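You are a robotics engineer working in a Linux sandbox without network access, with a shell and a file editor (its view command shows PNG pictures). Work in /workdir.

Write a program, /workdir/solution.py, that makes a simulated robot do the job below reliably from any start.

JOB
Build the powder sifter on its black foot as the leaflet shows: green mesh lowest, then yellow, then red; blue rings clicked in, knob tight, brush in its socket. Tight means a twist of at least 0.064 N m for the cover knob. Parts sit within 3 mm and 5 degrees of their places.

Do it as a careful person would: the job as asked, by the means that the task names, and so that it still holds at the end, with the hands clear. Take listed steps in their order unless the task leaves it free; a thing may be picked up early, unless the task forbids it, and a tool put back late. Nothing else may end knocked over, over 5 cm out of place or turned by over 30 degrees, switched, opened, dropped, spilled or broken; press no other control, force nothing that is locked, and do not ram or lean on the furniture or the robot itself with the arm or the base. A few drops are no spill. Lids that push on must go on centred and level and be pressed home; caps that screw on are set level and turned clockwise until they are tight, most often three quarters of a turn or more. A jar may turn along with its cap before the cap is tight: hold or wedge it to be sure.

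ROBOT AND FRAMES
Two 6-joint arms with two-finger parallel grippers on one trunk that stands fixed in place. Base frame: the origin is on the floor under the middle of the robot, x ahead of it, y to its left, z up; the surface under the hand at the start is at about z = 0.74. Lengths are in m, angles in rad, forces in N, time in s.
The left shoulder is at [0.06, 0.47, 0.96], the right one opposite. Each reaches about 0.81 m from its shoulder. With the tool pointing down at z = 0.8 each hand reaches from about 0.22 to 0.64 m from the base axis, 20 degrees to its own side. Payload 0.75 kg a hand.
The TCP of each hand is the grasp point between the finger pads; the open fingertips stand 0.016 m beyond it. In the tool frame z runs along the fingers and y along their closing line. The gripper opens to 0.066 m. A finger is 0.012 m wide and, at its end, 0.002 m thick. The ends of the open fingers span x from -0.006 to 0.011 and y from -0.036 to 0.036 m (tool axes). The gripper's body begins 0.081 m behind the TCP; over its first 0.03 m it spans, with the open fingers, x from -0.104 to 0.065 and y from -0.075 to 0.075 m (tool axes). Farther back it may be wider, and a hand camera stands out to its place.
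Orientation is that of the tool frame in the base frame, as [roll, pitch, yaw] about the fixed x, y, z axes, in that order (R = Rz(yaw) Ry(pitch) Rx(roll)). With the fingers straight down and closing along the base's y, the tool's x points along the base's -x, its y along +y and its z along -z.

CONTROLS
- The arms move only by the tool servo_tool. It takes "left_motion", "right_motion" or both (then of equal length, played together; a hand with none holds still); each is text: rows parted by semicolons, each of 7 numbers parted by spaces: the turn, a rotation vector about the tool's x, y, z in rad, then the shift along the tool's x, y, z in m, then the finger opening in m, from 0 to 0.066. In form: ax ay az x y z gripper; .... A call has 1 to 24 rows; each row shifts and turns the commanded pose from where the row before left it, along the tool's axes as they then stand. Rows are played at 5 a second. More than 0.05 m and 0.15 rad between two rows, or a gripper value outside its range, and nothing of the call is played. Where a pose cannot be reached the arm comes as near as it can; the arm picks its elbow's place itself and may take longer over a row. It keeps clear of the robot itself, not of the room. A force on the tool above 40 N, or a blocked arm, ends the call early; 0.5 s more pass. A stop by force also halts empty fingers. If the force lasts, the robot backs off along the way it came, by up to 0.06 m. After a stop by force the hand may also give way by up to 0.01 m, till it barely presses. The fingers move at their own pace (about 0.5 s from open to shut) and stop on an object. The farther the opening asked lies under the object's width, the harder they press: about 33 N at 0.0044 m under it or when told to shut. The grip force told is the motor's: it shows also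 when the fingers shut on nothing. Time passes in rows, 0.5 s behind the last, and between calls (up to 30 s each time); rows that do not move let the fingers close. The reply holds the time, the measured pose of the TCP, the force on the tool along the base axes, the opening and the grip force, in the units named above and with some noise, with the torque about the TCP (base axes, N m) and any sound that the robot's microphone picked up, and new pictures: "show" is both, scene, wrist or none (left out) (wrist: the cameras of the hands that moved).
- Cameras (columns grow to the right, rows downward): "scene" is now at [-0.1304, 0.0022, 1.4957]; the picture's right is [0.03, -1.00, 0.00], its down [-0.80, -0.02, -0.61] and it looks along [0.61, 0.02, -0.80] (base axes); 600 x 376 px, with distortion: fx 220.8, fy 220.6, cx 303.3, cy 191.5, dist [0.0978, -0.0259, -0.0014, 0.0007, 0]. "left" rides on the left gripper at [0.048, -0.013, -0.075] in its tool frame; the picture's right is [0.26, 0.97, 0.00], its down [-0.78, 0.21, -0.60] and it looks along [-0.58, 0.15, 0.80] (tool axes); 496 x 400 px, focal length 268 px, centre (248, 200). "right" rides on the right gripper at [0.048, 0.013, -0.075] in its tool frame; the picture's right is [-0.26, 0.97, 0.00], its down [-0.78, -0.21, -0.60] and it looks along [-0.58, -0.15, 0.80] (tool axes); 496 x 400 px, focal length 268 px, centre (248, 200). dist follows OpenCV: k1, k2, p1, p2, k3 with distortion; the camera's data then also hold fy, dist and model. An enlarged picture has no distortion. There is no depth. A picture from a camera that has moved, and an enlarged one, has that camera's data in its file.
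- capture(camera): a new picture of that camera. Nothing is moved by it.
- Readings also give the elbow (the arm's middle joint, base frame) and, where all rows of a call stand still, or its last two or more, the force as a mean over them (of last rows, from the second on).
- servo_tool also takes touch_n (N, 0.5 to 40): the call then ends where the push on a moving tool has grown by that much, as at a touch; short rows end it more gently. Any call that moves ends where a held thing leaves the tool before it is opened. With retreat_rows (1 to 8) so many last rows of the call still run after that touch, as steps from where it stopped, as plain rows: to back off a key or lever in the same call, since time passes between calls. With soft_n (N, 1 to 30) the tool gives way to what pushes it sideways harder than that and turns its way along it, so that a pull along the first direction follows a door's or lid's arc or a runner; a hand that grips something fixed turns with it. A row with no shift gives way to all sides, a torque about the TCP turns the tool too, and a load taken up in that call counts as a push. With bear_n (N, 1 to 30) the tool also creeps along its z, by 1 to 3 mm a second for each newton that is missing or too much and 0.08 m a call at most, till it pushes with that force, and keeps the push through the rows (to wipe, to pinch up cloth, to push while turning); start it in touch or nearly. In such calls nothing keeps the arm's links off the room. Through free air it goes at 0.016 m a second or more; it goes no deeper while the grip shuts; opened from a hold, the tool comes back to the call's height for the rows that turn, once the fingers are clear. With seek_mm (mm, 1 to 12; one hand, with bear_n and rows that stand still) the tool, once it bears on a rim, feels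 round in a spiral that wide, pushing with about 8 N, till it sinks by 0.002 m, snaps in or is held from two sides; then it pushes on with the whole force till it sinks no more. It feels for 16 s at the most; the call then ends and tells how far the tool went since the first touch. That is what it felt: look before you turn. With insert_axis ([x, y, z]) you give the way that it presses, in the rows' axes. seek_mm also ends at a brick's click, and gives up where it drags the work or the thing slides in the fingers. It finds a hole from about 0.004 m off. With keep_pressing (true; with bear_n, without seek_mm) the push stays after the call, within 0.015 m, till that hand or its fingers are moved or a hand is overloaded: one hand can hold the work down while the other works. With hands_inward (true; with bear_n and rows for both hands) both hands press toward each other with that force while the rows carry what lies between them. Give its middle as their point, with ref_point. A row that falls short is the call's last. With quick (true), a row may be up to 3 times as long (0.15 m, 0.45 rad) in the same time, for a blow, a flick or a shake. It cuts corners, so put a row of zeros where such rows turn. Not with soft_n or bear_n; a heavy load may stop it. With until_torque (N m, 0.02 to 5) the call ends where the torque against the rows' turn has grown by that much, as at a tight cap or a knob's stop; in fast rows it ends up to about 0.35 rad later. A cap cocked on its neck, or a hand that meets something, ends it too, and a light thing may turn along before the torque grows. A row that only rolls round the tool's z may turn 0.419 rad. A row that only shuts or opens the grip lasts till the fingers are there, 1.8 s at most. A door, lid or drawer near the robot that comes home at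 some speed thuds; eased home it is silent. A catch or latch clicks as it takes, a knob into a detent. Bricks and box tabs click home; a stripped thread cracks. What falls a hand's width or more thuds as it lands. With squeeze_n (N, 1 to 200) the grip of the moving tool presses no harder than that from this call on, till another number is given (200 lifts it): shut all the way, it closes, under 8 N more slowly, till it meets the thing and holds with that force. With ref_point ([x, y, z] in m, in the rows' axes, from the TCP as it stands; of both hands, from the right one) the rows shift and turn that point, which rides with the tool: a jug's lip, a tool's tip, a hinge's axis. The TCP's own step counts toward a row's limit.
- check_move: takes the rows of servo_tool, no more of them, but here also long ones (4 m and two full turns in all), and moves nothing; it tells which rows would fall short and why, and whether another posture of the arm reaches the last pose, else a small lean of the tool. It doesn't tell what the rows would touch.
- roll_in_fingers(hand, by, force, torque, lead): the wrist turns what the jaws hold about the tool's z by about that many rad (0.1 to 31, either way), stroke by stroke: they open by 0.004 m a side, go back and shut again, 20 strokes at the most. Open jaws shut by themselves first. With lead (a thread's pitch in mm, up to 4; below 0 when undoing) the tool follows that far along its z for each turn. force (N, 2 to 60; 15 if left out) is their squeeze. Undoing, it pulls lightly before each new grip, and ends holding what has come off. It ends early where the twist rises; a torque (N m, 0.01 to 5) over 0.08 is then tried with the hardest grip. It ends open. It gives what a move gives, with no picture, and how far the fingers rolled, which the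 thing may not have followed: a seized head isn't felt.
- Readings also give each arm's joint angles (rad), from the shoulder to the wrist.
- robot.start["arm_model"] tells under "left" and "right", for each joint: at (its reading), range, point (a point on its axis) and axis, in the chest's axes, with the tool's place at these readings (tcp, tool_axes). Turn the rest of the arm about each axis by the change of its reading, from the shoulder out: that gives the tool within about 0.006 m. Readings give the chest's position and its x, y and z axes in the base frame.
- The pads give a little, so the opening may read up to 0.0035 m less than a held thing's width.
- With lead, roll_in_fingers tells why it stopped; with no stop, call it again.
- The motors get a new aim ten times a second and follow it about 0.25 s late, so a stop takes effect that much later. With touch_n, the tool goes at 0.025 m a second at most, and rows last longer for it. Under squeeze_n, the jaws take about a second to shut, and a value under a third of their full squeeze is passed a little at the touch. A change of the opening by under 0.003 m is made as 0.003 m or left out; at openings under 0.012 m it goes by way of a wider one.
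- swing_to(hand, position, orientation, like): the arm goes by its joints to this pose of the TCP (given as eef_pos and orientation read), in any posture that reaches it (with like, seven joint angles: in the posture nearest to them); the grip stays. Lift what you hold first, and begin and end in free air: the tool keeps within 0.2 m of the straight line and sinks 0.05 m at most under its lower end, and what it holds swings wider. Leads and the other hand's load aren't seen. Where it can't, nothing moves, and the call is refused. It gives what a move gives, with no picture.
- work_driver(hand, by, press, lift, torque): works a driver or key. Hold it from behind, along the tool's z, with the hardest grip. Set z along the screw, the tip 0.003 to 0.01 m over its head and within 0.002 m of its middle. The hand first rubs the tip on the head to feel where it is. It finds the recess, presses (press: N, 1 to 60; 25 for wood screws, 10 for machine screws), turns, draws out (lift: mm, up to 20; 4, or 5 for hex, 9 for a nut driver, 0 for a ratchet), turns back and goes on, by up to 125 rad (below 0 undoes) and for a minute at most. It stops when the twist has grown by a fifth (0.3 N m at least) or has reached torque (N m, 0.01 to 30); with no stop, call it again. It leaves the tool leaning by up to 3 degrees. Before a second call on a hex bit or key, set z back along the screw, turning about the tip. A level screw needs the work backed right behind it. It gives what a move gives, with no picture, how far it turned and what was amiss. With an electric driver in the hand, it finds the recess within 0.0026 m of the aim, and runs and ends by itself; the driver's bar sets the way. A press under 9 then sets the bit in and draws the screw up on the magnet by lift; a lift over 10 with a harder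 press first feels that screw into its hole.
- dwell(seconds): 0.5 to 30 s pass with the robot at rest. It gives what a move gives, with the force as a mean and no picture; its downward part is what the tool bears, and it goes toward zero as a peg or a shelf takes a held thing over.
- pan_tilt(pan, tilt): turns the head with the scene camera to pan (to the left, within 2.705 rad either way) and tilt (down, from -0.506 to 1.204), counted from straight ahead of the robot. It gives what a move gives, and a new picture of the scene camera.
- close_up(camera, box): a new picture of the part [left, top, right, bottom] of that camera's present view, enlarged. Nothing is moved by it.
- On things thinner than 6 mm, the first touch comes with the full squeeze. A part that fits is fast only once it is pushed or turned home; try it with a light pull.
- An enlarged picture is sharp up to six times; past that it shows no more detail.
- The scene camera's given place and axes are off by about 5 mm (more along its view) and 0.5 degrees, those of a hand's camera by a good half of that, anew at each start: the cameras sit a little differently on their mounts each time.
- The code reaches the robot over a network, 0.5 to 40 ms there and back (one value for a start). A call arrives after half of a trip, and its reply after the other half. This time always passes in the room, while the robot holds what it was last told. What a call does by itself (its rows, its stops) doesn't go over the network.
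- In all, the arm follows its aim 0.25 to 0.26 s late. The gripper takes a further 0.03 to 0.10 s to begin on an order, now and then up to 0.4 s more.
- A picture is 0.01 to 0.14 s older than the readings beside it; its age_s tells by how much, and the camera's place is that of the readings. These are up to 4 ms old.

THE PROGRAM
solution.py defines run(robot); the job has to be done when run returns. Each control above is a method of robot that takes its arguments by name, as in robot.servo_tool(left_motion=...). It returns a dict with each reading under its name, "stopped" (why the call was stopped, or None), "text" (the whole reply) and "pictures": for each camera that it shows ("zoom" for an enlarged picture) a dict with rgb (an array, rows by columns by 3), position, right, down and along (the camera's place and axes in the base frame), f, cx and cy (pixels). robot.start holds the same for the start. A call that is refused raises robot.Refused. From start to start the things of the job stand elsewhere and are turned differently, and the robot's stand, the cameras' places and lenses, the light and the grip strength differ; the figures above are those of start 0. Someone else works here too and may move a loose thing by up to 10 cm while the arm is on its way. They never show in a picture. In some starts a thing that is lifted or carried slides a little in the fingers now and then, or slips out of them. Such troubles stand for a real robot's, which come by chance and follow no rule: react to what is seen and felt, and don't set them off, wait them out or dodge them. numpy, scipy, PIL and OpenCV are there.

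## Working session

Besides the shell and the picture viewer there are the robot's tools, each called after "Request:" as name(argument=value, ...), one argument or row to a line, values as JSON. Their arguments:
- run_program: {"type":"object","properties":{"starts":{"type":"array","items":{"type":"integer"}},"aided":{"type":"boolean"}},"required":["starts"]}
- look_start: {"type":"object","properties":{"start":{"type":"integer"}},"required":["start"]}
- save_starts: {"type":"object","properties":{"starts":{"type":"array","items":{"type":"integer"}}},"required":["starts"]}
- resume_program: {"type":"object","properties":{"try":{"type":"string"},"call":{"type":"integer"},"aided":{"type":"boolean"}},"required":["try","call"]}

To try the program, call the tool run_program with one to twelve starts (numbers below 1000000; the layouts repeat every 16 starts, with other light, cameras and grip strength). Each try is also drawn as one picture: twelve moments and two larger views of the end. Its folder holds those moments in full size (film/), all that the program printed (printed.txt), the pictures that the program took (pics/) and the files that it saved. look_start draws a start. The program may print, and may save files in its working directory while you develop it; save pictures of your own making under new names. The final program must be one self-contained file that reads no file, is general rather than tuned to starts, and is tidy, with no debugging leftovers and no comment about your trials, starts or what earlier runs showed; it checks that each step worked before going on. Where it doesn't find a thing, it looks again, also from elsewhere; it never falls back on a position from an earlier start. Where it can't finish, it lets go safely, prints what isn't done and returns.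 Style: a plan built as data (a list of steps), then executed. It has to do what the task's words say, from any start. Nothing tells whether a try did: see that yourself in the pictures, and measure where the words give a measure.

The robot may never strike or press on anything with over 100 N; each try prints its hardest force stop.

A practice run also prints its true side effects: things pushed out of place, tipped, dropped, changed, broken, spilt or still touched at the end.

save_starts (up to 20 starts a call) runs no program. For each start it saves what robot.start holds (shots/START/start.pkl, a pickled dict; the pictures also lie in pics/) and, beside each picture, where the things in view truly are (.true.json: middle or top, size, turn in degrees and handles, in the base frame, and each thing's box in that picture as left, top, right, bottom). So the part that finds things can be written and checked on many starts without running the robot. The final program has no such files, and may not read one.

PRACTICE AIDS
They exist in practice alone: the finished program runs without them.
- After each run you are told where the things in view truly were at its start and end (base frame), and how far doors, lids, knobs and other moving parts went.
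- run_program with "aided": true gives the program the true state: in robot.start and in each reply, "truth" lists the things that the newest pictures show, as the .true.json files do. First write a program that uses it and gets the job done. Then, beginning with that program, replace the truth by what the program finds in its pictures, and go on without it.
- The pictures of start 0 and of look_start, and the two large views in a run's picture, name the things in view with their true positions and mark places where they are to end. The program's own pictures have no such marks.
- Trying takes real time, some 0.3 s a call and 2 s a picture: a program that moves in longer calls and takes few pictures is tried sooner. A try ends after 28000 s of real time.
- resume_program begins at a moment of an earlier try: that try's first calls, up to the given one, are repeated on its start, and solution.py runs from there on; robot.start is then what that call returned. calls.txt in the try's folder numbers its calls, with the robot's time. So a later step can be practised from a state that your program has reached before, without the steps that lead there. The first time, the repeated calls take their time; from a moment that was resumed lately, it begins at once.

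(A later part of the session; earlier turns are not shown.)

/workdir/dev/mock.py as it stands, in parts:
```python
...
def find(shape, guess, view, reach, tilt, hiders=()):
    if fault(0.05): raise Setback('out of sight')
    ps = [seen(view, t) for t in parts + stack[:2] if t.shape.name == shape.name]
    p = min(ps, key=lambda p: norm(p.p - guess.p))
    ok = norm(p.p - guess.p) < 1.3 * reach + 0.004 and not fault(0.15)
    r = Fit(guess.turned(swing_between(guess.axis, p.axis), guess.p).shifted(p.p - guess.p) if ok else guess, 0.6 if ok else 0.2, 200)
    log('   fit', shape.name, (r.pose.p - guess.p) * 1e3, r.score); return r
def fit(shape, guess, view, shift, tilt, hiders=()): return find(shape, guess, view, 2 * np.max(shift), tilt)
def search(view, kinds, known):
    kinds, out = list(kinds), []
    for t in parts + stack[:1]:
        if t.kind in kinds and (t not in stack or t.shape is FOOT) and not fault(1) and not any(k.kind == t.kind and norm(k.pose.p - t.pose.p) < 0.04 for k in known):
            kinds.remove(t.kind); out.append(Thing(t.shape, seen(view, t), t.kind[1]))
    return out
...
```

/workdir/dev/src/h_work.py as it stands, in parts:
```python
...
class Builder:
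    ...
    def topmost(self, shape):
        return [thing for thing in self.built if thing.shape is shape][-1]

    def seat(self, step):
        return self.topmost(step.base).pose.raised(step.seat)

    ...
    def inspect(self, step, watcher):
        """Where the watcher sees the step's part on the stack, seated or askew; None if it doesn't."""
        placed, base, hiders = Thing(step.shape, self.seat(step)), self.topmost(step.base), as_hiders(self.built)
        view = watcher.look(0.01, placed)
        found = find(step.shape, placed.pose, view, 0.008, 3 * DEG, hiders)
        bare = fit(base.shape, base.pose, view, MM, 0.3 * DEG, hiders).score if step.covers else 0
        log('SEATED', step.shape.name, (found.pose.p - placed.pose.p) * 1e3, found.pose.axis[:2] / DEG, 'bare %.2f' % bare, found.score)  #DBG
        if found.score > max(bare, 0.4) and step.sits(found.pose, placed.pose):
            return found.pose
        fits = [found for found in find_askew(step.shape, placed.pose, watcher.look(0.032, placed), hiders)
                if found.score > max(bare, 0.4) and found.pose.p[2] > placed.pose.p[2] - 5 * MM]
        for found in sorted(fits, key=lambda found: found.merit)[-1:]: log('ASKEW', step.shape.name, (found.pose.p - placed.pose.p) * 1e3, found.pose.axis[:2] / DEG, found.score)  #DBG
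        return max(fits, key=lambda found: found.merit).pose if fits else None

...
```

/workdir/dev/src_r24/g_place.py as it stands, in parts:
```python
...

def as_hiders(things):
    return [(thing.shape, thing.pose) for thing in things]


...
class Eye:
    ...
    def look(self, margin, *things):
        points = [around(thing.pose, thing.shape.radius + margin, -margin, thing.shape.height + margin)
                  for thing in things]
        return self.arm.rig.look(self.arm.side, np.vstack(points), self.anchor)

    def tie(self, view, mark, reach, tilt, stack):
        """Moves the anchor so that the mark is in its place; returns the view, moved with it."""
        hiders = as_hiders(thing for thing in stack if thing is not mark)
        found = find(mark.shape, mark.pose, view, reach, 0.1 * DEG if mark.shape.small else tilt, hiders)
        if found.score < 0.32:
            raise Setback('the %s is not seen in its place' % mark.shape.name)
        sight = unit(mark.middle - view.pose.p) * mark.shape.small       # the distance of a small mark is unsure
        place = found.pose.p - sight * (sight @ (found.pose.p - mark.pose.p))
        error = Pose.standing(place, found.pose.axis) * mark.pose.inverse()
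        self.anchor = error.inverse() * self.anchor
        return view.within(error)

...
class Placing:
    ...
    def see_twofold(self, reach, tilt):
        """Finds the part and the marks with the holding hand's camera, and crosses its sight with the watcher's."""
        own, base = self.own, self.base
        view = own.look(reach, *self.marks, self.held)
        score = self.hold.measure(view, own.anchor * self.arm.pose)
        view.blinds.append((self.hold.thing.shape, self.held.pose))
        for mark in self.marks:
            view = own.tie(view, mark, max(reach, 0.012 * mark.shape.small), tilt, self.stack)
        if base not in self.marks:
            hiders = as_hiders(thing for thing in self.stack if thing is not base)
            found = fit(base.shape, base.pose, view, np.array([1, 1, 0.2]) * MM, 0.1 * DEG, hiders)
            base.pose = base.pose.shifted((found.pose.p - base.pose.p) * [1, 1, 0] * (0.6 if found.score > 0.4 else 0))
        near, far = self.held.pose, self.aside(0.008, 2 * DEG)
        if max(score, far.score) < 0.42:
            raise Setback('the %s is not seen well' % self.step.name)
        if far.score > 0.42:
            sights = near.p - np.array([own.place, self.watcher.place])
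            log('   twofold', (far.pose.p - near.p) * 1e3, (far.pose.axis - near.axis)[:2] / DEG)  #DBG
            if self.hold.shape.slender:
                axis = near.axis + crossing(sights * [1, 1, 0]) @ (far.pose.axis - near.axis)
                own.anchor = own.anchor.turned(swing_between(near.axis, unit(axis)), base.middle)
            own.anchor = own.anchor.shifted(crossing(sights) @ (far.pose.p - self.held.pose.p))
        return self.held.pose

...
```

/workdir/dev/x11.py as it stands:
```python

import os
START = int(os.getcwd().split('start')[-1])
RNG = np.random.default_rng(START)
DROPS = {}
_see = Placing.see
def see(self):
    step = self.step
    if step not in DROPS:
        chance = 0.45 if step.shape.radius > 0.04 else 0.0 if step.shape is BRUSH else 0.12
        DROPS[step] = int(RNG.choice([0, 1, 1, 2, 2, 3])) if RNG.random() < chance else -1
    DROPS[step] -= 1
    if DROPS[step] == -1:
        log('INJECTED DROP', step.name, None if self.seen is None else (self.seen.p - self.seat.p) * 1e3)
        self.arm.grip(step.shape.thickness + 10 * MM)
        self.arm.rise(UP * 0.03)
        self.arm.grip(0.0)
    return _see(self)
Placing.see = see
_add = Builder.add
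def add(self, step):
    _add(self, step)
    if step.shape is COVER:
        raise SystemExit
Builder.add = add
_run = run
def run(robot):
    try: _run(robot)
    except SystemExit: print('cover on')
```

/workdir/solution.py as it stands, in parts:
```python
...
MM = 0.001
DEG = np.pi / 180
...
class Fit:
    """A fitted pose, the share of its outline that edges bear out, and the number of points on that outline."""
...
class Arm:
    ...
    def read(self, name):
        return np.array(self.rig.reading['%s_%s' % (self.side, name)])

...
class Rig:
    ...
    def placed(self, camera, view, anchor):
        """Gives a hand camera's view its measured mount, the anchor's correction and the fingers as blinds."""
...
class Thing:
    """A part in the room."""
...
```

```bash
cd /workdir/dev; python - <<'E'
p='src/h_work.py'; s=open(p).read()
s=s.replace("""        placed, base, hiders = Thing(step.shape, self.seat(step)), self.topmost(step.base), as_hiders(self.built)
        view = watcher.look(0.01, placed)
        found = find(step.shape, placed.pose, view, 0.008, 3 * DEG, hiders)
        bare = fit(base.shape, base.pose, view, MM, 0.3 * DEG, hiders).score if step.covers else 0
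""","""        placed, base, hiders = Thing(step.shape, self.seat(step)), self.topmost(step.base), as_hiders(self.built)
        view = watcher.look(0.01, placed)
        found = find(step.shape, placed.pose, view, 0.008, 3 * DEG, hiders)
        least = 0.4
        if step.covers:         # a bare base looks much like the part, but still more like itself
            least = max(least, fit(base.shape, base.pose, view, MM, 0.3 * DEG, as_hiders(self.built, base)).score)
""").replace("'bare %.2f' % bare","'least %.2f' % least").replace("max(bare, 0.4)","least")
open(p,'w').write(s)
p='src/g_place.py'; s=open(p).read()
s=s.replace("""def as_hiders(things):
    return [(thing.shape, thing.pose) for thing in things]""","""def as_hiders(things, but=None):
    return [(thing.shape, thing.pose) for thing in things if thing is not but]""")
s=s.replace("""        hiders = as_hiders(thing for thing in stack if thing is not mark)
        found = find(mark.shape, mark.pose, view, reach, 0.1 * DEG if mark.shape.small else tilt, hiders)
""","""        found = find(mark.shape, mark.pose, view, reach, 0.1 * DEG if mark.shape.small else tilt, as_hiders(stack, mark))
""")
s=s.replace("""            hiders = as_hiders(thing for thing in self.stack if thing is not base)
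            found = fit(base.shape, base.pose, view, np.array([1, 1, 0.2]) * MM, 0.1 * DEG, hiders)
""","""            found = fit(base.shape, base.pose, view, np.array([1, 1, 0.2]) * MM, 0.1 * DEG, as_hiders(self.stack, base))
""")
s=s.replace("""        found = find(mark.shape, mark.pose, view, reach, 0.1 * DEG if mark.shape.small else tilt, as_hiders(stack, mark))
""","""        tilt = 0.1 * DEG if mark.shape.small else tilt
        found = find(mark.shape, mark.pose, view, reach, tilt, as_hiders(stack, mark))
""")
open(p,'w').write(s)
p='mock.py'; s=open(p).read()
s=s.replace("def search(view, kinds, known):","""_fit = fit
def fit(shape, guess, view, shift, tilt, hiders=()): return Fit(guess, 0.3, 100) if np.ndim(shift) == 0 and shift == MM else _fit(shape, guess, view, shift, tilt)
def find_askew(shape, seat, view, hiders): return [find(shape, seat, view, 0.03, 0)]
def search(view, kinds, known):""")
open(p,'w').write(s)
E
python build.py final; python unused.py; awk 'length>120' ../solution.py; ./mockall.sh 3 0.03 | head -20; python build.py dev x11.py
```

```text
unused def run
undefined set()
start 0 seed 3 sim 1269 s real 14 s stack 16 setbacks 5 bad rows 0
start 1 seed 3 sim 1045 s real 8 s stack 16 setbacks 0 bad rows 0
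start 2 seed 3 sim 1205 s real 10 s stack 16 setbacks 4 bad rows 0
start 3 seed 3 sim 1268 s real 10 s stack 16 setbacks 6 bad rows 0
start 4 seed 3 sim 1226 s real 10 s stack 16 setbacks 6 bad rows 0
start 5 seed 3 sim 1311 s real 17 s stack 16 setbacks 5 bad rows 0
start 6 seed 3 sim 1286 s real 13 s stack 16 setbacks 7 bad rows 0
start 7 seed 3 sim 1202 s real 10 s stack 16 setbacks 4 bad rows 0
start 8 seed 3 sim 1254 s real 9 s stack 16 setbacks 6 bad rows 0
start 9 seed 3 sim 1222 s real 10 s stack 16 setbacks 6 bad rows 0
start 10 seed 3 sim 1206 s real 10 s stack 16 setbacks 5 bad rows 0
start 11 seed 3 sim 1430 s real 15 s stack 16 setbacks 8 bad rows 0
start 12 seed 3 sim 1309 s real 13 s stack 16 setbacks 7 bad rows 0
start 13 seed 3 sim 1162 s real 11 s stack 16 setbacks 2 bad rows 0
start 14 seed 3 sim 1217 s real 10 s stack 16 setbacks 4 bad rows 0
start 15 seed 3 sim 1164 s real 11 s stack 16 setbacks 2 bad rows 0
0 R36 R0 R0 R12 R0 R12 R36 R12 R0 R12 L46 R12 R12 L22* L22* R12 L22* R12 R22 L41
1 L36 L36 R36 R30 L36 L36 R36 R36 L36 L41 R36 R36 R36 L41 R41 L36
2 L36 L36 L36 R30 L36 L36 R36 R36 R36 R41 L36 R36 R36 L36 L41 R41 R41 L36
3 L36 L36 R36 R30 R36 L36 R36 R36 L36 L41 R36 R36 L41 L41 R41 L36 L41
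```

Request:
run_program(
  starts=[701,702,705,706,708,709,710,711],
  aided=true,
)

```text
start 701: the program ran to its end; ended at 445 s after 421 calls; force stops 0; side effects: none; picture: runs/027_start701/film.png
truly, at the start (base frame, m): sifter pan middle [0.6, 0.125, 0.77], turned -90.0 degrees; sifter frame middle [0.343, 0.051, 0.77], turned 56.0 degrees; green fine mesh middle [0.346, -0.099, 0.763], turned -161.0 degrees; lump sweeper middle [0.498, 0.216, 0.759], turned 0.0 degrees; sifter frame middle [0.38, 0.253, 0.77], turned -90.0 degrees; yellow medium mesh middle [0.387, -0.438, 0.763], turned 71.0 degrees; lump sweeper middle [0.531, 0.377, 0.759], turned -137.0 degrees; sifter frame middle [0.398, 0.453, 0.768], turned -21.0 degrees; red coarse mesh middle [0.329, -0.266, 0.763], turned -22.0 degrees; lump sweeper middle [0.453, -0.236, 0.759], turned 7.0 degrees; sifter cover middle [0.6, 0.253, 0.769], turned -90.0 degrees; sieve brush middle [0.6, 0.381, 0.811], turned -90.0 degrees; blue clamp ring middle [0.6, -0.145, 0.762], turned -90.0 degrees; blue clamp ring middle [0.6, -0.273, 0.762], turned -90.0 degrees; blue clamp ring middle [0.652, -0.413, 0.762], turned 63.0 degrees; cover knob middle [0.529, -0.389, 0.761], turned -128.0 degrees
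truly, at the end (base frame, m): sifter pan middle [0.539, -0.009, 0.784], turned -160.0 degrees; sifter frame middle [0.539, -0.01, 0.856], turned 112.0 degrees; green fine mesh middle [0.538, -0.01, 0.831], turned -170.0 degrees; sifter frame middle [0.539, -0.01, 0.814], turned 12.0 degrees; yellow medium mesh middle [0.545, -0.008, 0.879], turned 177.0 degrees; lump sweeper middle [0.531, 0.377, 0.759], turned -137.0 degrees; sifter frame middle [0.398, 0.453, 0.768], turned -21.0 degrees; red coarse mesh middle [0.329, -0.266, 0.763], turned -22.0 degrees; lump sweeper middle [0.453, -0.236, 0.759], turned 7.0 degrees; sifter cover middle [0.6, 0.253, 0.769], turned -90.0 degrees; sieve brush middle [0.6, 0.381, 0.811], turned -90.0 degrees; blue clamp ring middle [0.6, -0.145, 0.762], turned -90.0 degrees; blue clamp ring middle [0.539, -0.01, 0.834], turned -13.0 degrees; blue clamp ring middle [0.652, -0.413, 0.762], turned 63.0 degrees; cover knob middle [0.529, -0.389, 0.761], turned -128.0 degrees
Stopped, as there is no way to take the yellow mesh. Not done: yellow mesh, ring, sweeper, frame, red mesh, ring, sweeper, cover, knob, brush.

start 702: the program ran to its end; ended at 918 s after 758 calls; force stops 0; side effects: none; picture: runs/027_start702/film.png
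truly, at the start (base frame, m): sifter pan middle [0.6, 0.175, 0.77], turned -90.0 degrees; sifter frame middle [0.38, 0.175, 0.77], turned -90.0 degrees; green fine mesh middle [0.353, 0.04, 0.763], turned 78.0 degrees; lump sweeper middle [0.52, 0.306, 0.759], turned 142.0 degrees; sifter frame middle [0.38, 0.331, 0.77], turned 107.0 degrees; yellow medium mesh middle [0.414, -0.419, 0.761], turned 178.0 degrees; lump sweeper middle [0.515, 0.423, 0.759], turned -88.0 degrees; sifter frame middle [0.35, 0.491, 0.767], turned -91.0 degrees; red coarse mesh middle [0.377, -0.194, 0.763], turned 95.0 degrees; lump sweeper middle [0.483, -0.214, 0.759], turned -20.0 degrees; sifter cover middle [0.658, 0.351, 0.769], turned -177.0 degrees; sieve brush middle [0.6, 0.431, 0.811], turned -90.0 degrees; blue clamp ring middle [0.6, -0.095, 0.762], turned -90.0 degrees; blue clamp ring middle [0.6, -0.223, 0.762], turned -90.0 degrees; blue clamp ring middle [0.664, -0.359, 0.761], turned 114.0 degrees; cover knob middle [0.518, -0.364, 0.761], turned 148.0 degrees
truly, at the end (base frame, m): sifter pan middle [0.54, 0.039, 0.784], turned -123.0 degrees; sifter frame middle [0.54, 0.037, 0.856], turned 17.0 degrees; green fine mesh middle [0.54, 0.037, 0.831], turned 48.0 degrees; lump sweeper middle [0.546, 0.041, 0.873], turned 31.0 degrees; sifter frame middle [0.54, 0.038, 0.814], turned -169.0 degrees; yellow medium mesh middle [0.54, 0.037, 0.873], turned -48.0 degrees; lump sweeper middle [0.547, 0.039, 0.831], turned 23.0 degrees; sifter frame middle [0.539, 0.036, 0.898], turned 154.0 degrees; red coarse mesh middle [0.546, 0.031, 0.922], turned -145.0 degrees; lump sweeper middle [0.483, -0.214, 0.759], turned -20.0 degrees; sifter cover middle [0.658, 0.351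, 0.769], turned -177.0 degrees; sieve brush middle [0.6, 0.431, 0.811], turned -90.0 degrees; blue clamp ring middle [0.6, -0.095, 0.762], turned -90.0 degrees; blue clamp ring middle [0.54, 0.037, 0.876], turned 16.0 degrees; blue clamp ring middle [0.54, 0.038, 0.834], turned 157.0 degrees; cover knob middle [0.518, -0.364, 0.761], turned 148.0 degrees
Stopped, as the mesh is not where it was. Not done: red mesh, ring, sweeper, cover, knob, brush.

start 705: the program ran to its end; ended at 778 s after 660 calls; force stops 0; side effects: none; picture: runs/027_start705/film.png
truly, at the start (base frame, m): sifter pan middle [0.6, 0.125, 0.77], turned -90.0 degrees; sifter frame middle [0.363, 0.079, 0.77], turned 94.0 degrees; green fine mesh middle [0.336, -0.057, 0.763], turned 53.0 degrees; lump sweeper middle [0.491, 0.168, 0.759], turned -102.0 degrees; sifter frame middle [0.333, 0.249, 0.77], turned 8.0 degrees; yellow medium mesh middle [0.436, -0.424, 0.763], turned 28.0 degrees; lump sweeper middle [0.494, 0.409, 0.759], turned -117.0 degrees; sifter frame middle [0.38, 0.381, 0.77], turned -90.0 degrees; red coarse mesh middle [0.345, -0.251, 0.763], turned 87.0 degrees; lump sweeper middle [0.318, -0.362, 0.759], turned 119.0 degrees; sifter cover middle [0.545, 0.29, 0.769], turned -98.0 degrees; sieve brush middle [0.6, 0.381, 0.811], turned -90.0 degrees; blue clamp ring middle [0.6, -0.145, 0.762], turned -90.0 degrees; blue clamp ring middle [0.6, -0.273, 0.762], turned -90.0 degrees; blue clamp ring middle [0.609, -0.436, 0.762], turned -109.0 degrees; cover knob middle [0.488, -0.112, 0.761], turned -92.0 degrees
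truly, at the end (base frame, m): sifter pan middle [0.539, -0.008, 0.784], turned -134.0 degrees; sifter frame middle [0.539, -0.007, 0.814], turned 167.0 degrees; lump sweeper middle [0.53, -0.009, 0.873], turned -167.0 degrees; sifter frame middle [0.539, -0.007, 0.856], turned 168.0 degrees; yellow medium mesh middle [0.538, -0.007, 0.873], turned 163.0 degrees; sifter frame middle [0.538, -0.006, 0.898], turned -16.0 degrees; sifter cover middle [0.537, -0.005, 0.938], turned -172.0 degrees; sieve brush middle [0.6, 0.381, 0.811], turned -90.0 degrees; blue clamp ring middle [0.538, -0.006, 0.918], turned -62.0 degrees; blue clamp ring middle [0.539, -0.007, 0.834], turned -2.0 degrees; blue clamp ring middle [0.539, -0.007, 0.876], turned -110.0 degrees; cover knob middle [0.488, -0.112, 0.761], turned -92.0 degrees; sifter foot middle [0.521, -0.01, 0.772], turned -180.0 degrees; sifter parts board middle [0.49, -0.01, 0.757], turned -90.0 degrees; sifter leaflet middle [0.801, 0.003, 0.873], turned -88.0 degrees
cover on

start 706: the program ran to its end; ended at 800 s after 680 calls; force stops 0; side effects: none; picture: runs/027_start706/film.png
truly, at the start (base frame, m): sifter pan middle [0.6, 0.125, 0.77], turned -90.0 degrees; sifter frame middle [0.334, 0.093, 0.77], turned 35.0 degrees; green fine mesh middle [0.341, -0.091, 0.763], turned -59.0 degrees; lump sweeper middle [0.666, 0.438, 0.757], turned -151.0 degrees; sifter frame middle [0.38, 0.253, 0.77], turned -90.0 degrees; yellow medium mesh middle [0.369, -0.45, 0.763], turned 85.0 degrees; lump sweeper middle [0.483, 0.44, 0.759], turned 110.0 degrees; sifter frame middle [0.346, 0.448, 0.766], turned -98.0 degrees; red coarse mesh middle [0.348, -0.234, 0.763], turned 136.0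 degrees; lump sweeper middle [0.489, -0.184, 0.759], turned 81.0 degrees; sifter cover middle [0.495, 0.269, 0.769], turned 179.0 degrees; sieve brush middle [0.6, 0.381, 0.811], turned -90.0 degrees; blue clamp ring middle [0.6, -0.145, 0.762], turned -90.0 degrees; blue clamp ring middle [0.6, -0.273, 0.762], turned -90.0 degrees; blue clamp ring middle [0.591, -0.416, 0.762], turned 163.0 degrees; cover knob middle [0.474, -0.375, 0.761], turned 31.0 degrees
truly, at the end (base frame, m): sifter pan middle [0.539, -0.009, 0.784], turned -46.0 degrees; sifter frame middle [0.538, -0.008, 0.814], turned 69.0 degrees; lump sweeper middle [0.544, -0.011, 0.915], turned -44.0 degrees; sifter frame middle [0.538, -0.007, 0.856], turned -9.0 degrees; yellow medium mesh middle [0.539, -0.006, 0.873], turned 41.0 degrees; sifter frame middle [0.538, -0.006, 0.898], turned 98.0 degrees; red coarse mesh middle [0.538, -0.005, 0.915], turned -132.0 degrees; sifter cover middle [0.537, -0.006, 0.938], turned 87.0 degrees; sieve brush middle [0.6, 0.381, 0.811], turned -90.0 degrees; blue clamp ring middle [0.538, -0.006, 0.918], turned -59.0 degrees; blue clamp ring middle [0.538, -0.007, 0.876], turned -11.0 degrees; blue clamp ring middle [0.538, -0.008, 0.834], turned 130.0 degrees; cover knob middle [0.474, -0.375, 0.761], turned 31.0 degrees; sifter foot middle [0.521, -0.01, 0.772], turned -180.0 degrees; sifter parts board middle [0.49, -0.01, 0.757], turned -90.0 degrees; sifter leaflet middle [0.808, 0.038, 0.873], turned -83.0 degrees
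cover on

start 708: the program ran to its end; ended at 955 s after 776 calls; force stops 0; side effects: none; picture: runs/027_start708/film.png
truly, at the start (base frame, m): sifter pan middle [0.6, 0.125, 0.77], turned -90.0 degrees; sifter frame middle [0.344, 0.062, 0.77], turned 121.0 degrees; green fine mesh middle [0.34, -0.083, 0.763], turned -26.0 degrees; lump sweeper middle [0.48, 0.119, 0.759], turned -114.0 degrees; sifter frame middle [0.38, 0.253, 0.77], turned -90.0 degrees; yellow medium mesh middle [0.478, -0.445, 0.763], turned -1.0 degrees; lump sweeper middle [0.488, 0.293, 0.759], turned -88.0 degrees; sifter frame middle [0.487, 0.437, 0.77], turned -151.0 degrees; red coarse mesh middle [0.45, -0.322, 0.763], turned 91.0 degrees; lump sweeper middle [0.311, -0.346, 0.757], turned -88.0 degrees; sifter cover middle [0.627, 0.276, 0.769], turned 8.0 degrees; sieve brush middle [0.6, 0.381, 0.811], turned -90.0 degrees; blue clamp ring middle [0.6, -0.145, 0.762], turned -90.0 degrees; blue clamp ring middle [0.6, -0.273, 0.762], turned -90.0 degrees; blue clamp ring middle [0.62, -0.462, 0.76], turned 34.0 degrees; cover knob middle [0.358, -0.418, 0.761], turned 20.0 degrees
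truly, at the end (base frame, m): sifter pan middle [0.54, -0.009, 0.784], turned -121.0 degrees; sifter frame middle [0.539, -0.008, 0.814], turned 157.0 degrees; green fine mesh middle [0.539, -0.008, 0.831], turned 62.0 degrees; sifter frame middle [0.539, -0.007, 0.856], turned 8.0 degrees; yellow medium mesh middle [0.539, -0.007, 0.873], turned -66.0 degrees; lump sweeper middle [0.53, -0.007, 0.873], turned 180.0 degrees; sifter frame middle [0.539, -0.006, 0.898], turned -72.0 degrees; red coarse mesh middle [0.539, -0.006, 0.915], turned 32.0 degrees; sifter cover middle [0.539, -0.006, 0.938], turned -68.0 degrees; sieve brush middle [0.6, 0.381, 0.811], turned -90.0 degrees; blue clamp ring middle [0.539, -0.008, 0.834], turned -33.0 degrees; blue clamp ring middle [0.539, -0.007, 0.876], turned 115.0 degrees; blue clamp ring middle [0.539, -0.006, 0.918], turned -108.0 degrees; cover knob middle [0.358, -0.418, 0.761], turned 20.0 degrees; sifter foot middle [0.521, -0.01, 0.772], turned -180.0 degrees; sifter parts board middle [0.49, -0.01, 0.757], turned -90.0 degrees
cover on

start 709: the program ran to its end; ended at 418 s after 329 calls; force stops 0; side effects: none; picture: runs/027_start709/film.png
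truly, at the start (base frame, m): sifter pan middle [0.6, 0.025, 0.77], turned -90.0 degrees; sifter frame middle [0.38, 0.025, 0.77], turned -90.0 degrees; green fine mesh middle [0.38, -0.245, 0.763], turned -90.0 degrees; lump sweeper middle [0.489, 0.173, 0.759], turned -93.0 degrees; sifter frame middle [0.338, 0.19, 0.77], turned -38.0 degrees; yellow medium mesh middle [0.416, -0.542, 0.763], turned 176.0 degrees; lump sweeper middle [0.502, 0.339, 0.76], turned -128.0 degrees; sifter frame middle [0.339, 0.35, 0.766], turned -64.0 degrees; red coarse mesh middle [0.349, -0.388, 0.763], turned 9.0 degrees; lump sweeper middle [0.355, -0.136, 0.759], turned -72.0 degrees; sifter cover middle [0.609, 0.18, 0.769], turned 13.0 degrees; sieve brush middle [0.6, 0.281, 0.811], turned -90.0 degrees; blue clamp ring middle [0.6, -0.245, 0.762], turned -90.0 degrees; blue clamp ring middle [0.6, -0.373, 0.762], turned -90.0 degrees; blue clamp ring middle [0.662, -0.564, 0.757], turned 40.0 degrees; cover knob middle [0.464, -0.396, 0.761], turned -47.0 degrees
truly, at the end (base frame, m): sifter pan middle [0.565, -0.133, 0.793], turned -86.0 degrees; sifter frame middle [0.453, -0.018, 0.784], turned 104.0 degrees; green fine mesh middle [0.455, -0.026, 0.763], turned 36.0 degrees; lump sweeper middle [0.489, 0.173, 0.759], turned -93.0 degrees; sifter frame middle [0.338, 0.19, 0.77], turned -38.0 degrees; yellow medium mesh middle [0.416, -0.542, 0.763], turned 176.0 degrees; lump sweeper middle [0.502, 0.339, 0.76], turned -128.0 degrees; sifter frame middle [0.339, 0.35, 0.766], turned -64.0 degrees; red coarse mesh middle [0.349, -0.388, 0.763], turned 9.0 degrees; lump sweeper middle [0.355, -0.136, 0.759], turned -72.0 degrees; sifter cover middle [0.609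, 0.18, 0.769], turned 13.0 degrees; sieve brush middle [0.6, 0.281, 0.811], turned -90.0 degrees; blue clamp ring middle [0.431, 0.053, 0.783], turned -24.0 degrees; blue clamp ring middle [0.6, -0.373, 0.762], turned -90.0 degrees; blue clamp ring middle [0.687, -0.571, 0.756], turned -156.0 degrees; cover knob middle [0.464, -0.396, 0.761], turned -47.0 degrees
Stopped, as the frame is not seen in its place. Not done: ring, sweeper, frame, yellow mesh, ring, sweeper, frame, red mesh, ring, sweeper, cover, knob, brush.

start 710: the program ran to its end; ended at 854 s after 727 calls; force stops 0; side effects: none; picture: runs/027_start710/film.png
truly, at the start (base frame, m): sifter pan middle [0.55, 0.125, 0.77], turned -90.0 degrees; sifter frame middle [0.303, 0.089, 0.77], turned 139.0 degrees; green fine mesh middle [0.278, -0.106, 0.763], turned -12.0 degrees; lump sweeper middle [0.44, 0.182, 0.759], turned -90.0 degrees; sifter frame middle [0.33, 0.253, 0.77], turned -90.0 degrees; yellow medium mesh middle [0.372, -0.438, 0.763], turned 10.0 degrees; lump sweeper middle [0.467, 0.415, 0.759], turned -177.0 degrees; sifter frame middle [0.339, 0.41, 0.77], turned 127.0 degrees; red coarse mesh middle [0.316, -0.252, 0.763], turned 91.0 degrees; lump sweeper middle [0.392, -0.134, 0.759], turned -32.0 degrees; sifter cover middle [0.558, 0.292, 0.769], turned 8.0 degrees; sieve brush middle [0.55, 0.381, 0.811], turned -90.0 degrees; blue clamp ring middle [0.55, -0.145, 0.762], turned -90.0 degrees; blue clamp ring middle [0.55, -0.273, 0.762], turned -90.0 degrees; blue clamp ring middle [0.526, -0.466, 0.76], turned 6.0 degrees; cover knob middle [0.431, -0.316, 0.761], turned 48.0 degrees
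truly, at the end (base frame, m): sifter pan middle [0.488, -0.009, 0.784], turned -134.0 degrees; sifter frame middle [0.488, -0.009, 0.814], turned 175.0 degrees; green fine mesh middle [0.488, -0.009, 0.831], turned 63.0 degrees; lump sweeper middle [0.479, -0.007, 0.873], turned 170.0 degrees; sifter frame middle [0.487, -0.008, 0.856], turned 8.0 degrees; yellow medium mesh middle [0.487, -0.008, 0.873], turned 132.0 degrees; lump sweeper middle [0.477, -0.01, 0.915], turned -164.0 degrees; sifter frame middle [0.486, -0.007, 0.898], turned -160.0 degrees; red coarse mesh middle [0.485, -0.008, 0.915], turned -172.0 degrees; sifter cover middle [0.485, -0.007, 0.938], turned -71.0 degrees; sieve brush middle [0.55, 0.381, 0.811], turned -90.0 degrees; blue clamp ring middle [0.487, -0.008, 0.876], turned -48.0 degrees; blue clamp ring middle [0.486, -0.007, 0.918], turned 82.0 degrees; blue clamp ring middle [0.488, -0.009, 0.834], turned 137.0 degrees; cover knob middle [0.431, -0.316, 0.761], turned 48.0 degrees; sifter foot middle [0.471, -0.01, 0.772], turned -180.0 degrees
cover on

start 711: the program ran to its end; ended at 1125 s after 947 calls; force stops 0; side effects: none; picture: runs/027_start711/film.png
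truly, at the start (base frame, m): sifter pan middle [0.523, 0.144, 0.77], turned -164.0 degrees; sifter frame middle [0.361, 0.086, 0.77], turned 87.0 degrees; green fine mesh middle [0.38, -0.145, 0.763], turned -90.0 degrees; lump sweeper middle [0.516, 0.41, 0.759], turned 89.0 degrees; sifter frame middle [0.332, 0.236, 0.77], turned -7.0 degrees; yellow medium mesh middle [0.388, -0.454, 0.763], turned 71.0 degrees; lump sweeper middle [0.626, 0.442, 0.759], turned -93.0 degrees; sifter frame middle [0.367, 0.428, 0.77], turned -113.0 degrees; red coarse mesh middle [0.33, -0.277, 0.763], turned 26.0 degrees; lump sweeper middle [0.39, -0.022, 0.759], turned -86.0 degrees; sifter cover middle [0.627, 0.287, 0.769], turned 83.0 degrees; sieve brush middle [0.6, 0.381, 0.811], turned -90.0 degrees; blue clamp ring middle [0.6, -0.145, 0.762], turned -90.0 degrees; blue clamp ring middle [0.6, -0.273, 0.762], turned -90.0 degrees; blue clamp ring middle [0.644, -0.464, 0.757], turned -33.0 degrees; cover knob middle [0.512, -0.363, 0.761], turned 26.0 degrees
truly, at the end (base frame, m): sifter pan middle [0.539, -0.008, 0.784], turned -111.0 degrees; sifter frame middle [0.539, -0.007, 0.814], turned -180.0 degrees; sifter frame middle [0.538, -0.006, 0.856], turned 102.0 degrees; yellow medium mesh middle [0.538, -0.006, 0.873], turned 17.0 degrees; lump sweeper middle [0.542, -0.013, 0.915], turned -60.0 degrees; sifter frame middle [0.538, -0.006, 0.898], turned -39.0 degrees; red coarse mesh middle [0.538, -0.006, 0.915], turned -63.0 degrees; sifter cover middle [0.537, -0.007, 0.938], turned 7.0 degrees; sieve brush middle [0.6, 0.381, 0.811], turned -90.0 degrees; blue clamp ring middle [0.538, -0.006, 0.876], turned 65.0 degrees; blue clamp ring middle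 [0.538, -0.006, 0.918], turned 95.0 degrees; blue clamp ring middle [0.539, -0.007, 0.834], turned 70.0 degrees; cover knob middle [0.512, -0.363, 0.761], turned 26.0 degrees; sifter foot middle [0.521, -0.01, 0.772], turned -180.0 degrees; sifter parts board middle [0.49, -0.01, 0.757], turned -90.0 degrees; sifter leaflet middle [0.813, -0.027, 0.873], turned -89.0 degrees
cover on
```

```bash
cd /workdir/runs; for s in 701 702 709; do echo == $s; grep -v -e 'fit#' -e ' option ' 027_start$s/log.txt | awk '/INJECTED/{buf=""; n=0} /INJECTED|SETBACK|SEATED|ASKEW|plan|miss|width|choice|TEXT|at grasp/{ if (n++<32) buf=buf "\n" $0} END{print buf}' | cut -c1-130; done; for s in 705 706 708 710 711; do echo == $s; grep -e INJECTED -e ASKEW -e SETBACK 027_start$s/log.txt | grep -v slipped | cut -c1-120; done
```

```text
== 701

[305 355s] INJECTED DROP yellow mesh None
[308 359s] SETBACK the mesh has slipped out
[314 364s] SEATED mesh [-4.1476  3.0477 11.4832] [-0.003 -0.006] least 0.40 0.2856723408364225
[321 374s] SEATED mesh [-5.4133 -1.1552 10.5989] [-0.0993 -1.9995] least 0.40 0.2495174689254315
[336 388s] choice inf
[336 388s] SETBACK there is no way to take the yellow mesh
[350 398s] choice inf
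[350 398s] SETBACK there is no way to take the yellow mesh
[364 407s] choice inf
[364 407s] SETBACK there is no way to take the yellow mesh
[378 416s] choice inf
[378 416s] SETBACK there is no way to take the yellow mesh
[392 425s] choice inf
[392 425s] SETBACK there is no way to take the yellow mesh
[406 434s] choice inf
[406 434s] SETBACK there is no way to take the yellow mesh
[420 443s] choice inf
[420 443s] SETBACK there is no way to take the yellow mesh
== 702

[640 762s] INJECTED DROP red mesh None
[643 766s] SETBACK the mesh has slipped out
[649 771s] SEATED mesh [-2.9724  1.9414 13.0028] [-2.148   3.0295] least 0.40 0.27508297176841745
[650 771s] ASKEW mesh [ 5.3169 -4.0647 18.2182] [-4.8558  8.071 ] 0.43358542836577935
[656 780s] SEATED mesh [-2.9228 -1.7415 11.4738] [-1.2659  1.2116] least 0.40 0.22110188212642623
[657 780s] choice 0.9466946940208315
[657 780s] plan left lean 36 [0.5458 0.0337 0.9226] True
[660 788s] SETBACK the mesh is not where it was
[666 793s] SEATED mesh [-2.8381  1.8776 12.9129] [-2.3559  2.9129] least 0.40 0.2697801675114173
[667 793s] ASKEW mesh [ 5.1926 -3.9054 18.3887] [-4.787   7.9302] 0.4326214815675272
[672 802s] SEATED mesh [-4.1314 -3.0792 11.5709] [0.0646 0.0205] least 0.40 0.2630774086520324
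[673 802s] choice 1.0148998598422547
[673 802s] plan left lean 30 [0.5457 0.0339 0.9228] True
[676 810s] SETBACK the mesh is not where it was
[682 815s] SEATED mesh [-2.9659  1.9858 13.0064] [-2.1624  3.0009] least 0.40 0.2836082786907544
[683 815s] ASKEW mesh [ 5.2231 -3.9135 18.3483] [-4.7702  8.144 ] 0.4304166943827024
[688 824s] SEATED mesh [-4.1141 -3.088  11.5821] [0.0772 0.0214] least 0.40 0.2713383528188803
[689 824s] choice 1.0891234843037378
[689 824s] plan left lean 41 [0.5457 0.0339 0.9227] True
[692 832s] SETBACK the mesh is not where it was
[698 836s] SEATED mesh [-2.6172  1.4914 12.3754] [-1.9632  3.7619] least 0.40 0.25817390641959626
[699 836s] ASKEW mesh [ 5.1004 -3.8048 18.3982] [-5.6168  8.6484] 0.4403519628850715
[704 845s] SEATED mesh [-4.1257 -3.0269 11.5423] [0.0981 0.0289] least 0.40 0.26667051751768356
[705 845s] choice 1.3395615165861063
[705 845s] plan left lean 46 [0.5456 0.034  0.9228] True
[709 855s] SETBACK the mesh is not where it was
[714 858s] SEATED mesh [-3.0343  2.0218 13.0695] [-2.5211  2.6965] least 0.40 0.26956929412943614
[715 858s] ASKEW mesh [ 5.1686 -3.937  18.35  ] [-5.307   7.5744] 0.4377329433217845
[720 866s] SEATED mesh [-2.9047 -2.4618 10.5687] [-0.3251 -0.1381] least 0.40 0.2276776807987139
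[721 866s] choice 1.646694694020832
[721 866s] plan left lean 36 [0.5457 0.0339 0.9227] True
[724 874s] SETBACK the mesh is not where it was
== 709

[155 182s] INJECTED DROP ring None
[158 186s] SETBACK the ring has slipped out
[166 192s] SEATED ring [-0.6559  4.0635  3.2664] [ 1.424  -4.7749] least 0.40 0.5536162686337212
[167 192s] ASKEW ring [-0.5098  3.9274  2.9341] [ 1.4172 -4.7682] 0.5871759093279615
[175 206s] SEATED ring [-0.5309  4.2753  3.6185] [ 1.0394 -5.3313] least 0.40 0.6940443532611575
[176 206s] ASKEW ring [-0.5699  4.2433  3.4554] [ 1.072  -5.3304] 0.7337243093154519
[176 206s] choice inf
[176 206s] plan right lean 22 [ 0.5381 -0.1009  0.8286] False
[182 219s]    miss [-7.1391  1.639  -9.5713] q [ 0.527  0.693  1.192  0.148  0.82  -0.201]
[184 222s]    miss [0.8364 0.5615 0.3102] q [ 0.539  0.695  1.218  0.138  0.812 -0.188]
[187 224s]    at grasp [ 0.3041 -1.4543 -0.597 ] [2.  1.2 3.1]
[188 226s]    width 0.009
[193 234s]    TEXT servo_tool ["stopped in row 3 (right hand): the force on the tool changed by as much as was asked; the commande
[195 237s] choice 0.897380333028628
[195 237s] plan right lean 30 [ 0.662  -0.5589  0.7483] True
[203 248s]    miss [-4.7519  3.3693 -7.3572] q [-0.129  0.822  1.211 -0.372  0.829  0.937]
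[205 251s]    miss [0.069  0.6131 0.1335] q [-0.12   0.829  1.222 -0.387  0.838  0.955]
[208 254s]    at grasp [ 1.0191 -0.3336 -0.5931] [2.6 0.2 3.5]
[209 255s]    width 0.0074
[214 261s] SETBACK the frame is not seen in its place
[218 270s]    TEXT servo_tool ["stopped in row 9 (right hand): the force on the tool changed by as much as was asked; the commande
[220 273s] choice 1.1998886329677867
[220 273s] plan right lean 36 [0.4114 0.0504 0.752 ] True
[226 282s] SETBACK the ring is not where it was
[236 286s] choice 1.471668744359196
[236 286s] plan right lean 41 [0.4321 0.0474 0.755 ] True
[238 292s] choice 1.6619768417166485
[238 292s] plan right lean 46 [ 0.6729 -0.5633  0.7482] True
[245 301s]    miss [-5.9363  1.3067 -6.1458] q [-0.017  0.855  1.258 -0.843  0.829  1.531]
[247 304s]    miss [-0.1201 -0.3024 -0.6083] q [-0.012  0.852  1.292 -0.871  0.82   1.548]
[250 307s]    at grasp [ 0.6706 -0.7912 -0.0115] [ 2.  -0.2  3. ]
[251 308s]    width 0.007
== 705
[79 89s] INJECTED DROP frame None
[91 100s] ASKEW frame [3.7119 9.4077 3.0222] [ -5.1445 -14.164 ] 0.531906198742857
[100 114s] ASKEW frame [ 4.2497 10.3494  4.1694] [ -6.3641 -14.1159] 0.6028023040215291
[151 185s] INJECTED DROP green mesh [ 2.3379  1.102  22.974 ]
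[284 341s] INJECTED DROP frame None
[297 352s] ASKEW frame [ 6.3999 -2.9707  3.0181] [-9.2577  4.0977] 0.5908744581579969
[305 363s] ASKEW frame [ 5.6384 -3.3431  2.7381] [-8.7745  4.6048] 0.5762238348190803
[510 612s] INJECTED DROP red mesh [ 2.0231 -6.5804 50.2938]
== 706
[29 29s] SETBACK the pan is not where it was
[60 66s] INJECTED DROP pan [ 6.5995 -3.1207 53.7707]
[136 158s] INJECTED DROP green mesh [-5.8558 -4.4384 48.6243]
[300 359s] INJECTED DROP yellow mesh [ 1.8869  0.5325 27.1703]
[453 540s] INJECTED DROP red mesh None
[549 648s] SETBACK the left arm does not reach
[557 653s] SETBACK the left arm does not reach
[628 741s] INJECTED DROP cover [ 2.4157  2.9606 17.6228]
[642 754s] ASKEW cover [ 2.1225 -0.8132 -4.2662] [ 1.2566 -0.1812] 0.6467203877374694
[650 762s] ASKEW cover [ 1.4033  1.036  -4.3382] [1.3331 0.9225] 0.43052985575800085
== 708
[135 159s] ASKEW mesh [-0.866  -1.1744  2.6151] [0.103 0.206] 0.5021590536139342
[165 203s] INJECTED DROP ring [ 0.2702  1.8251 21.5932]
[341 423s] INJECTED DROP yellow mesh [ 2.2736 -5.5358 49.6249]
[351 432s] ASKEW mesh [2.8175 3.8256 5.0824] [ -5.8177 -16.4007] 0.7545942554762376
[358 441s] ASKEW mesh [2.3828 4.969  5.7659] [ -6.7737 -16.0495] 0.7243848501899824
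[411 510s] INJECTED DROP ring None
[623 775s] INJECTED DROP ring [ 2.0584 -0.8613 22.6926]
== 710
[47 51s] INJECTED DROP pan [ 2.0414 -2.3502 22.0169]
[120 135s] INJECTED DROP green mesh None
[130 144s] ASKEW mesh [-4.1413 -2.5701  4.4294] [15.9792  5.0872] 0.5636293577120912
[137 156s] ASKEW mesh [-4.7666 -1.1022  4.7851] [16.4607  4.7488] 0.5327131525708005
[253 310s] INJECTED DROP sweeper [-1.4356 -3.848  54.7443]
[298 361s] INJECTED DROP frame [ 0.513  -0.0399 11.5766]
[343 409s] INJECTED DROP yellow mesh [ 2.7129  3.292  28.1509]
[386 455s] INJECTED DROP ring [ 3.925   0.7035 22.0018]
[674 800s] INJECTED DROP sweeper [-0.6713 -0.9222 21.1428]
[715 842s] INJECTED DROP cover [ 3.4066  0.4116 44.95  ]
== 711
[72 82s] SETBACK the frame was missed
[110 129s] INJECTED DROP frame [-1.3768  1.468   8.5305]
[192 223s] INJECTED DROP ring [-0.2068 -0.1975 11.9993]
[330 391s] INJECTED DROP frame [ 1.1315 -2.8737 22.3768]
[409 480s] INJECTED DROP ring [ 4.1065  0.6645 23.073 ]
[493 592s] SETBACK the ring did not click
[576 702s] INJECTED DROP sweeper [ 4.5604 -0.4444 55.3783]
[587 712s] ASKEW sweeper [12.06   24.7487 -1.4983] [-34.4699   3.4202] 0.45467705610536074
[593 717s] ASKEW sweeper [  3.0042 -14.1018  13.0735] [ 15.919  -20.3995] 0.6223346959586287
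[728 871s] INJECTED DROP ring None
[740 881s] ASKEW ring [1.4458 4.6093 3.8525] [-1.4227 -5.8469] 0.7742571889711584
[749 893s] ASKEW ring [1.6737 5.3191 3.3364] [-0.7646 -6.4518] 0.7165667032735491
[853 1018s] SETBACK the sweeper is not seen in the fingers
[862 1024s] SETBACK the sweeper is not seen in the fingers
```

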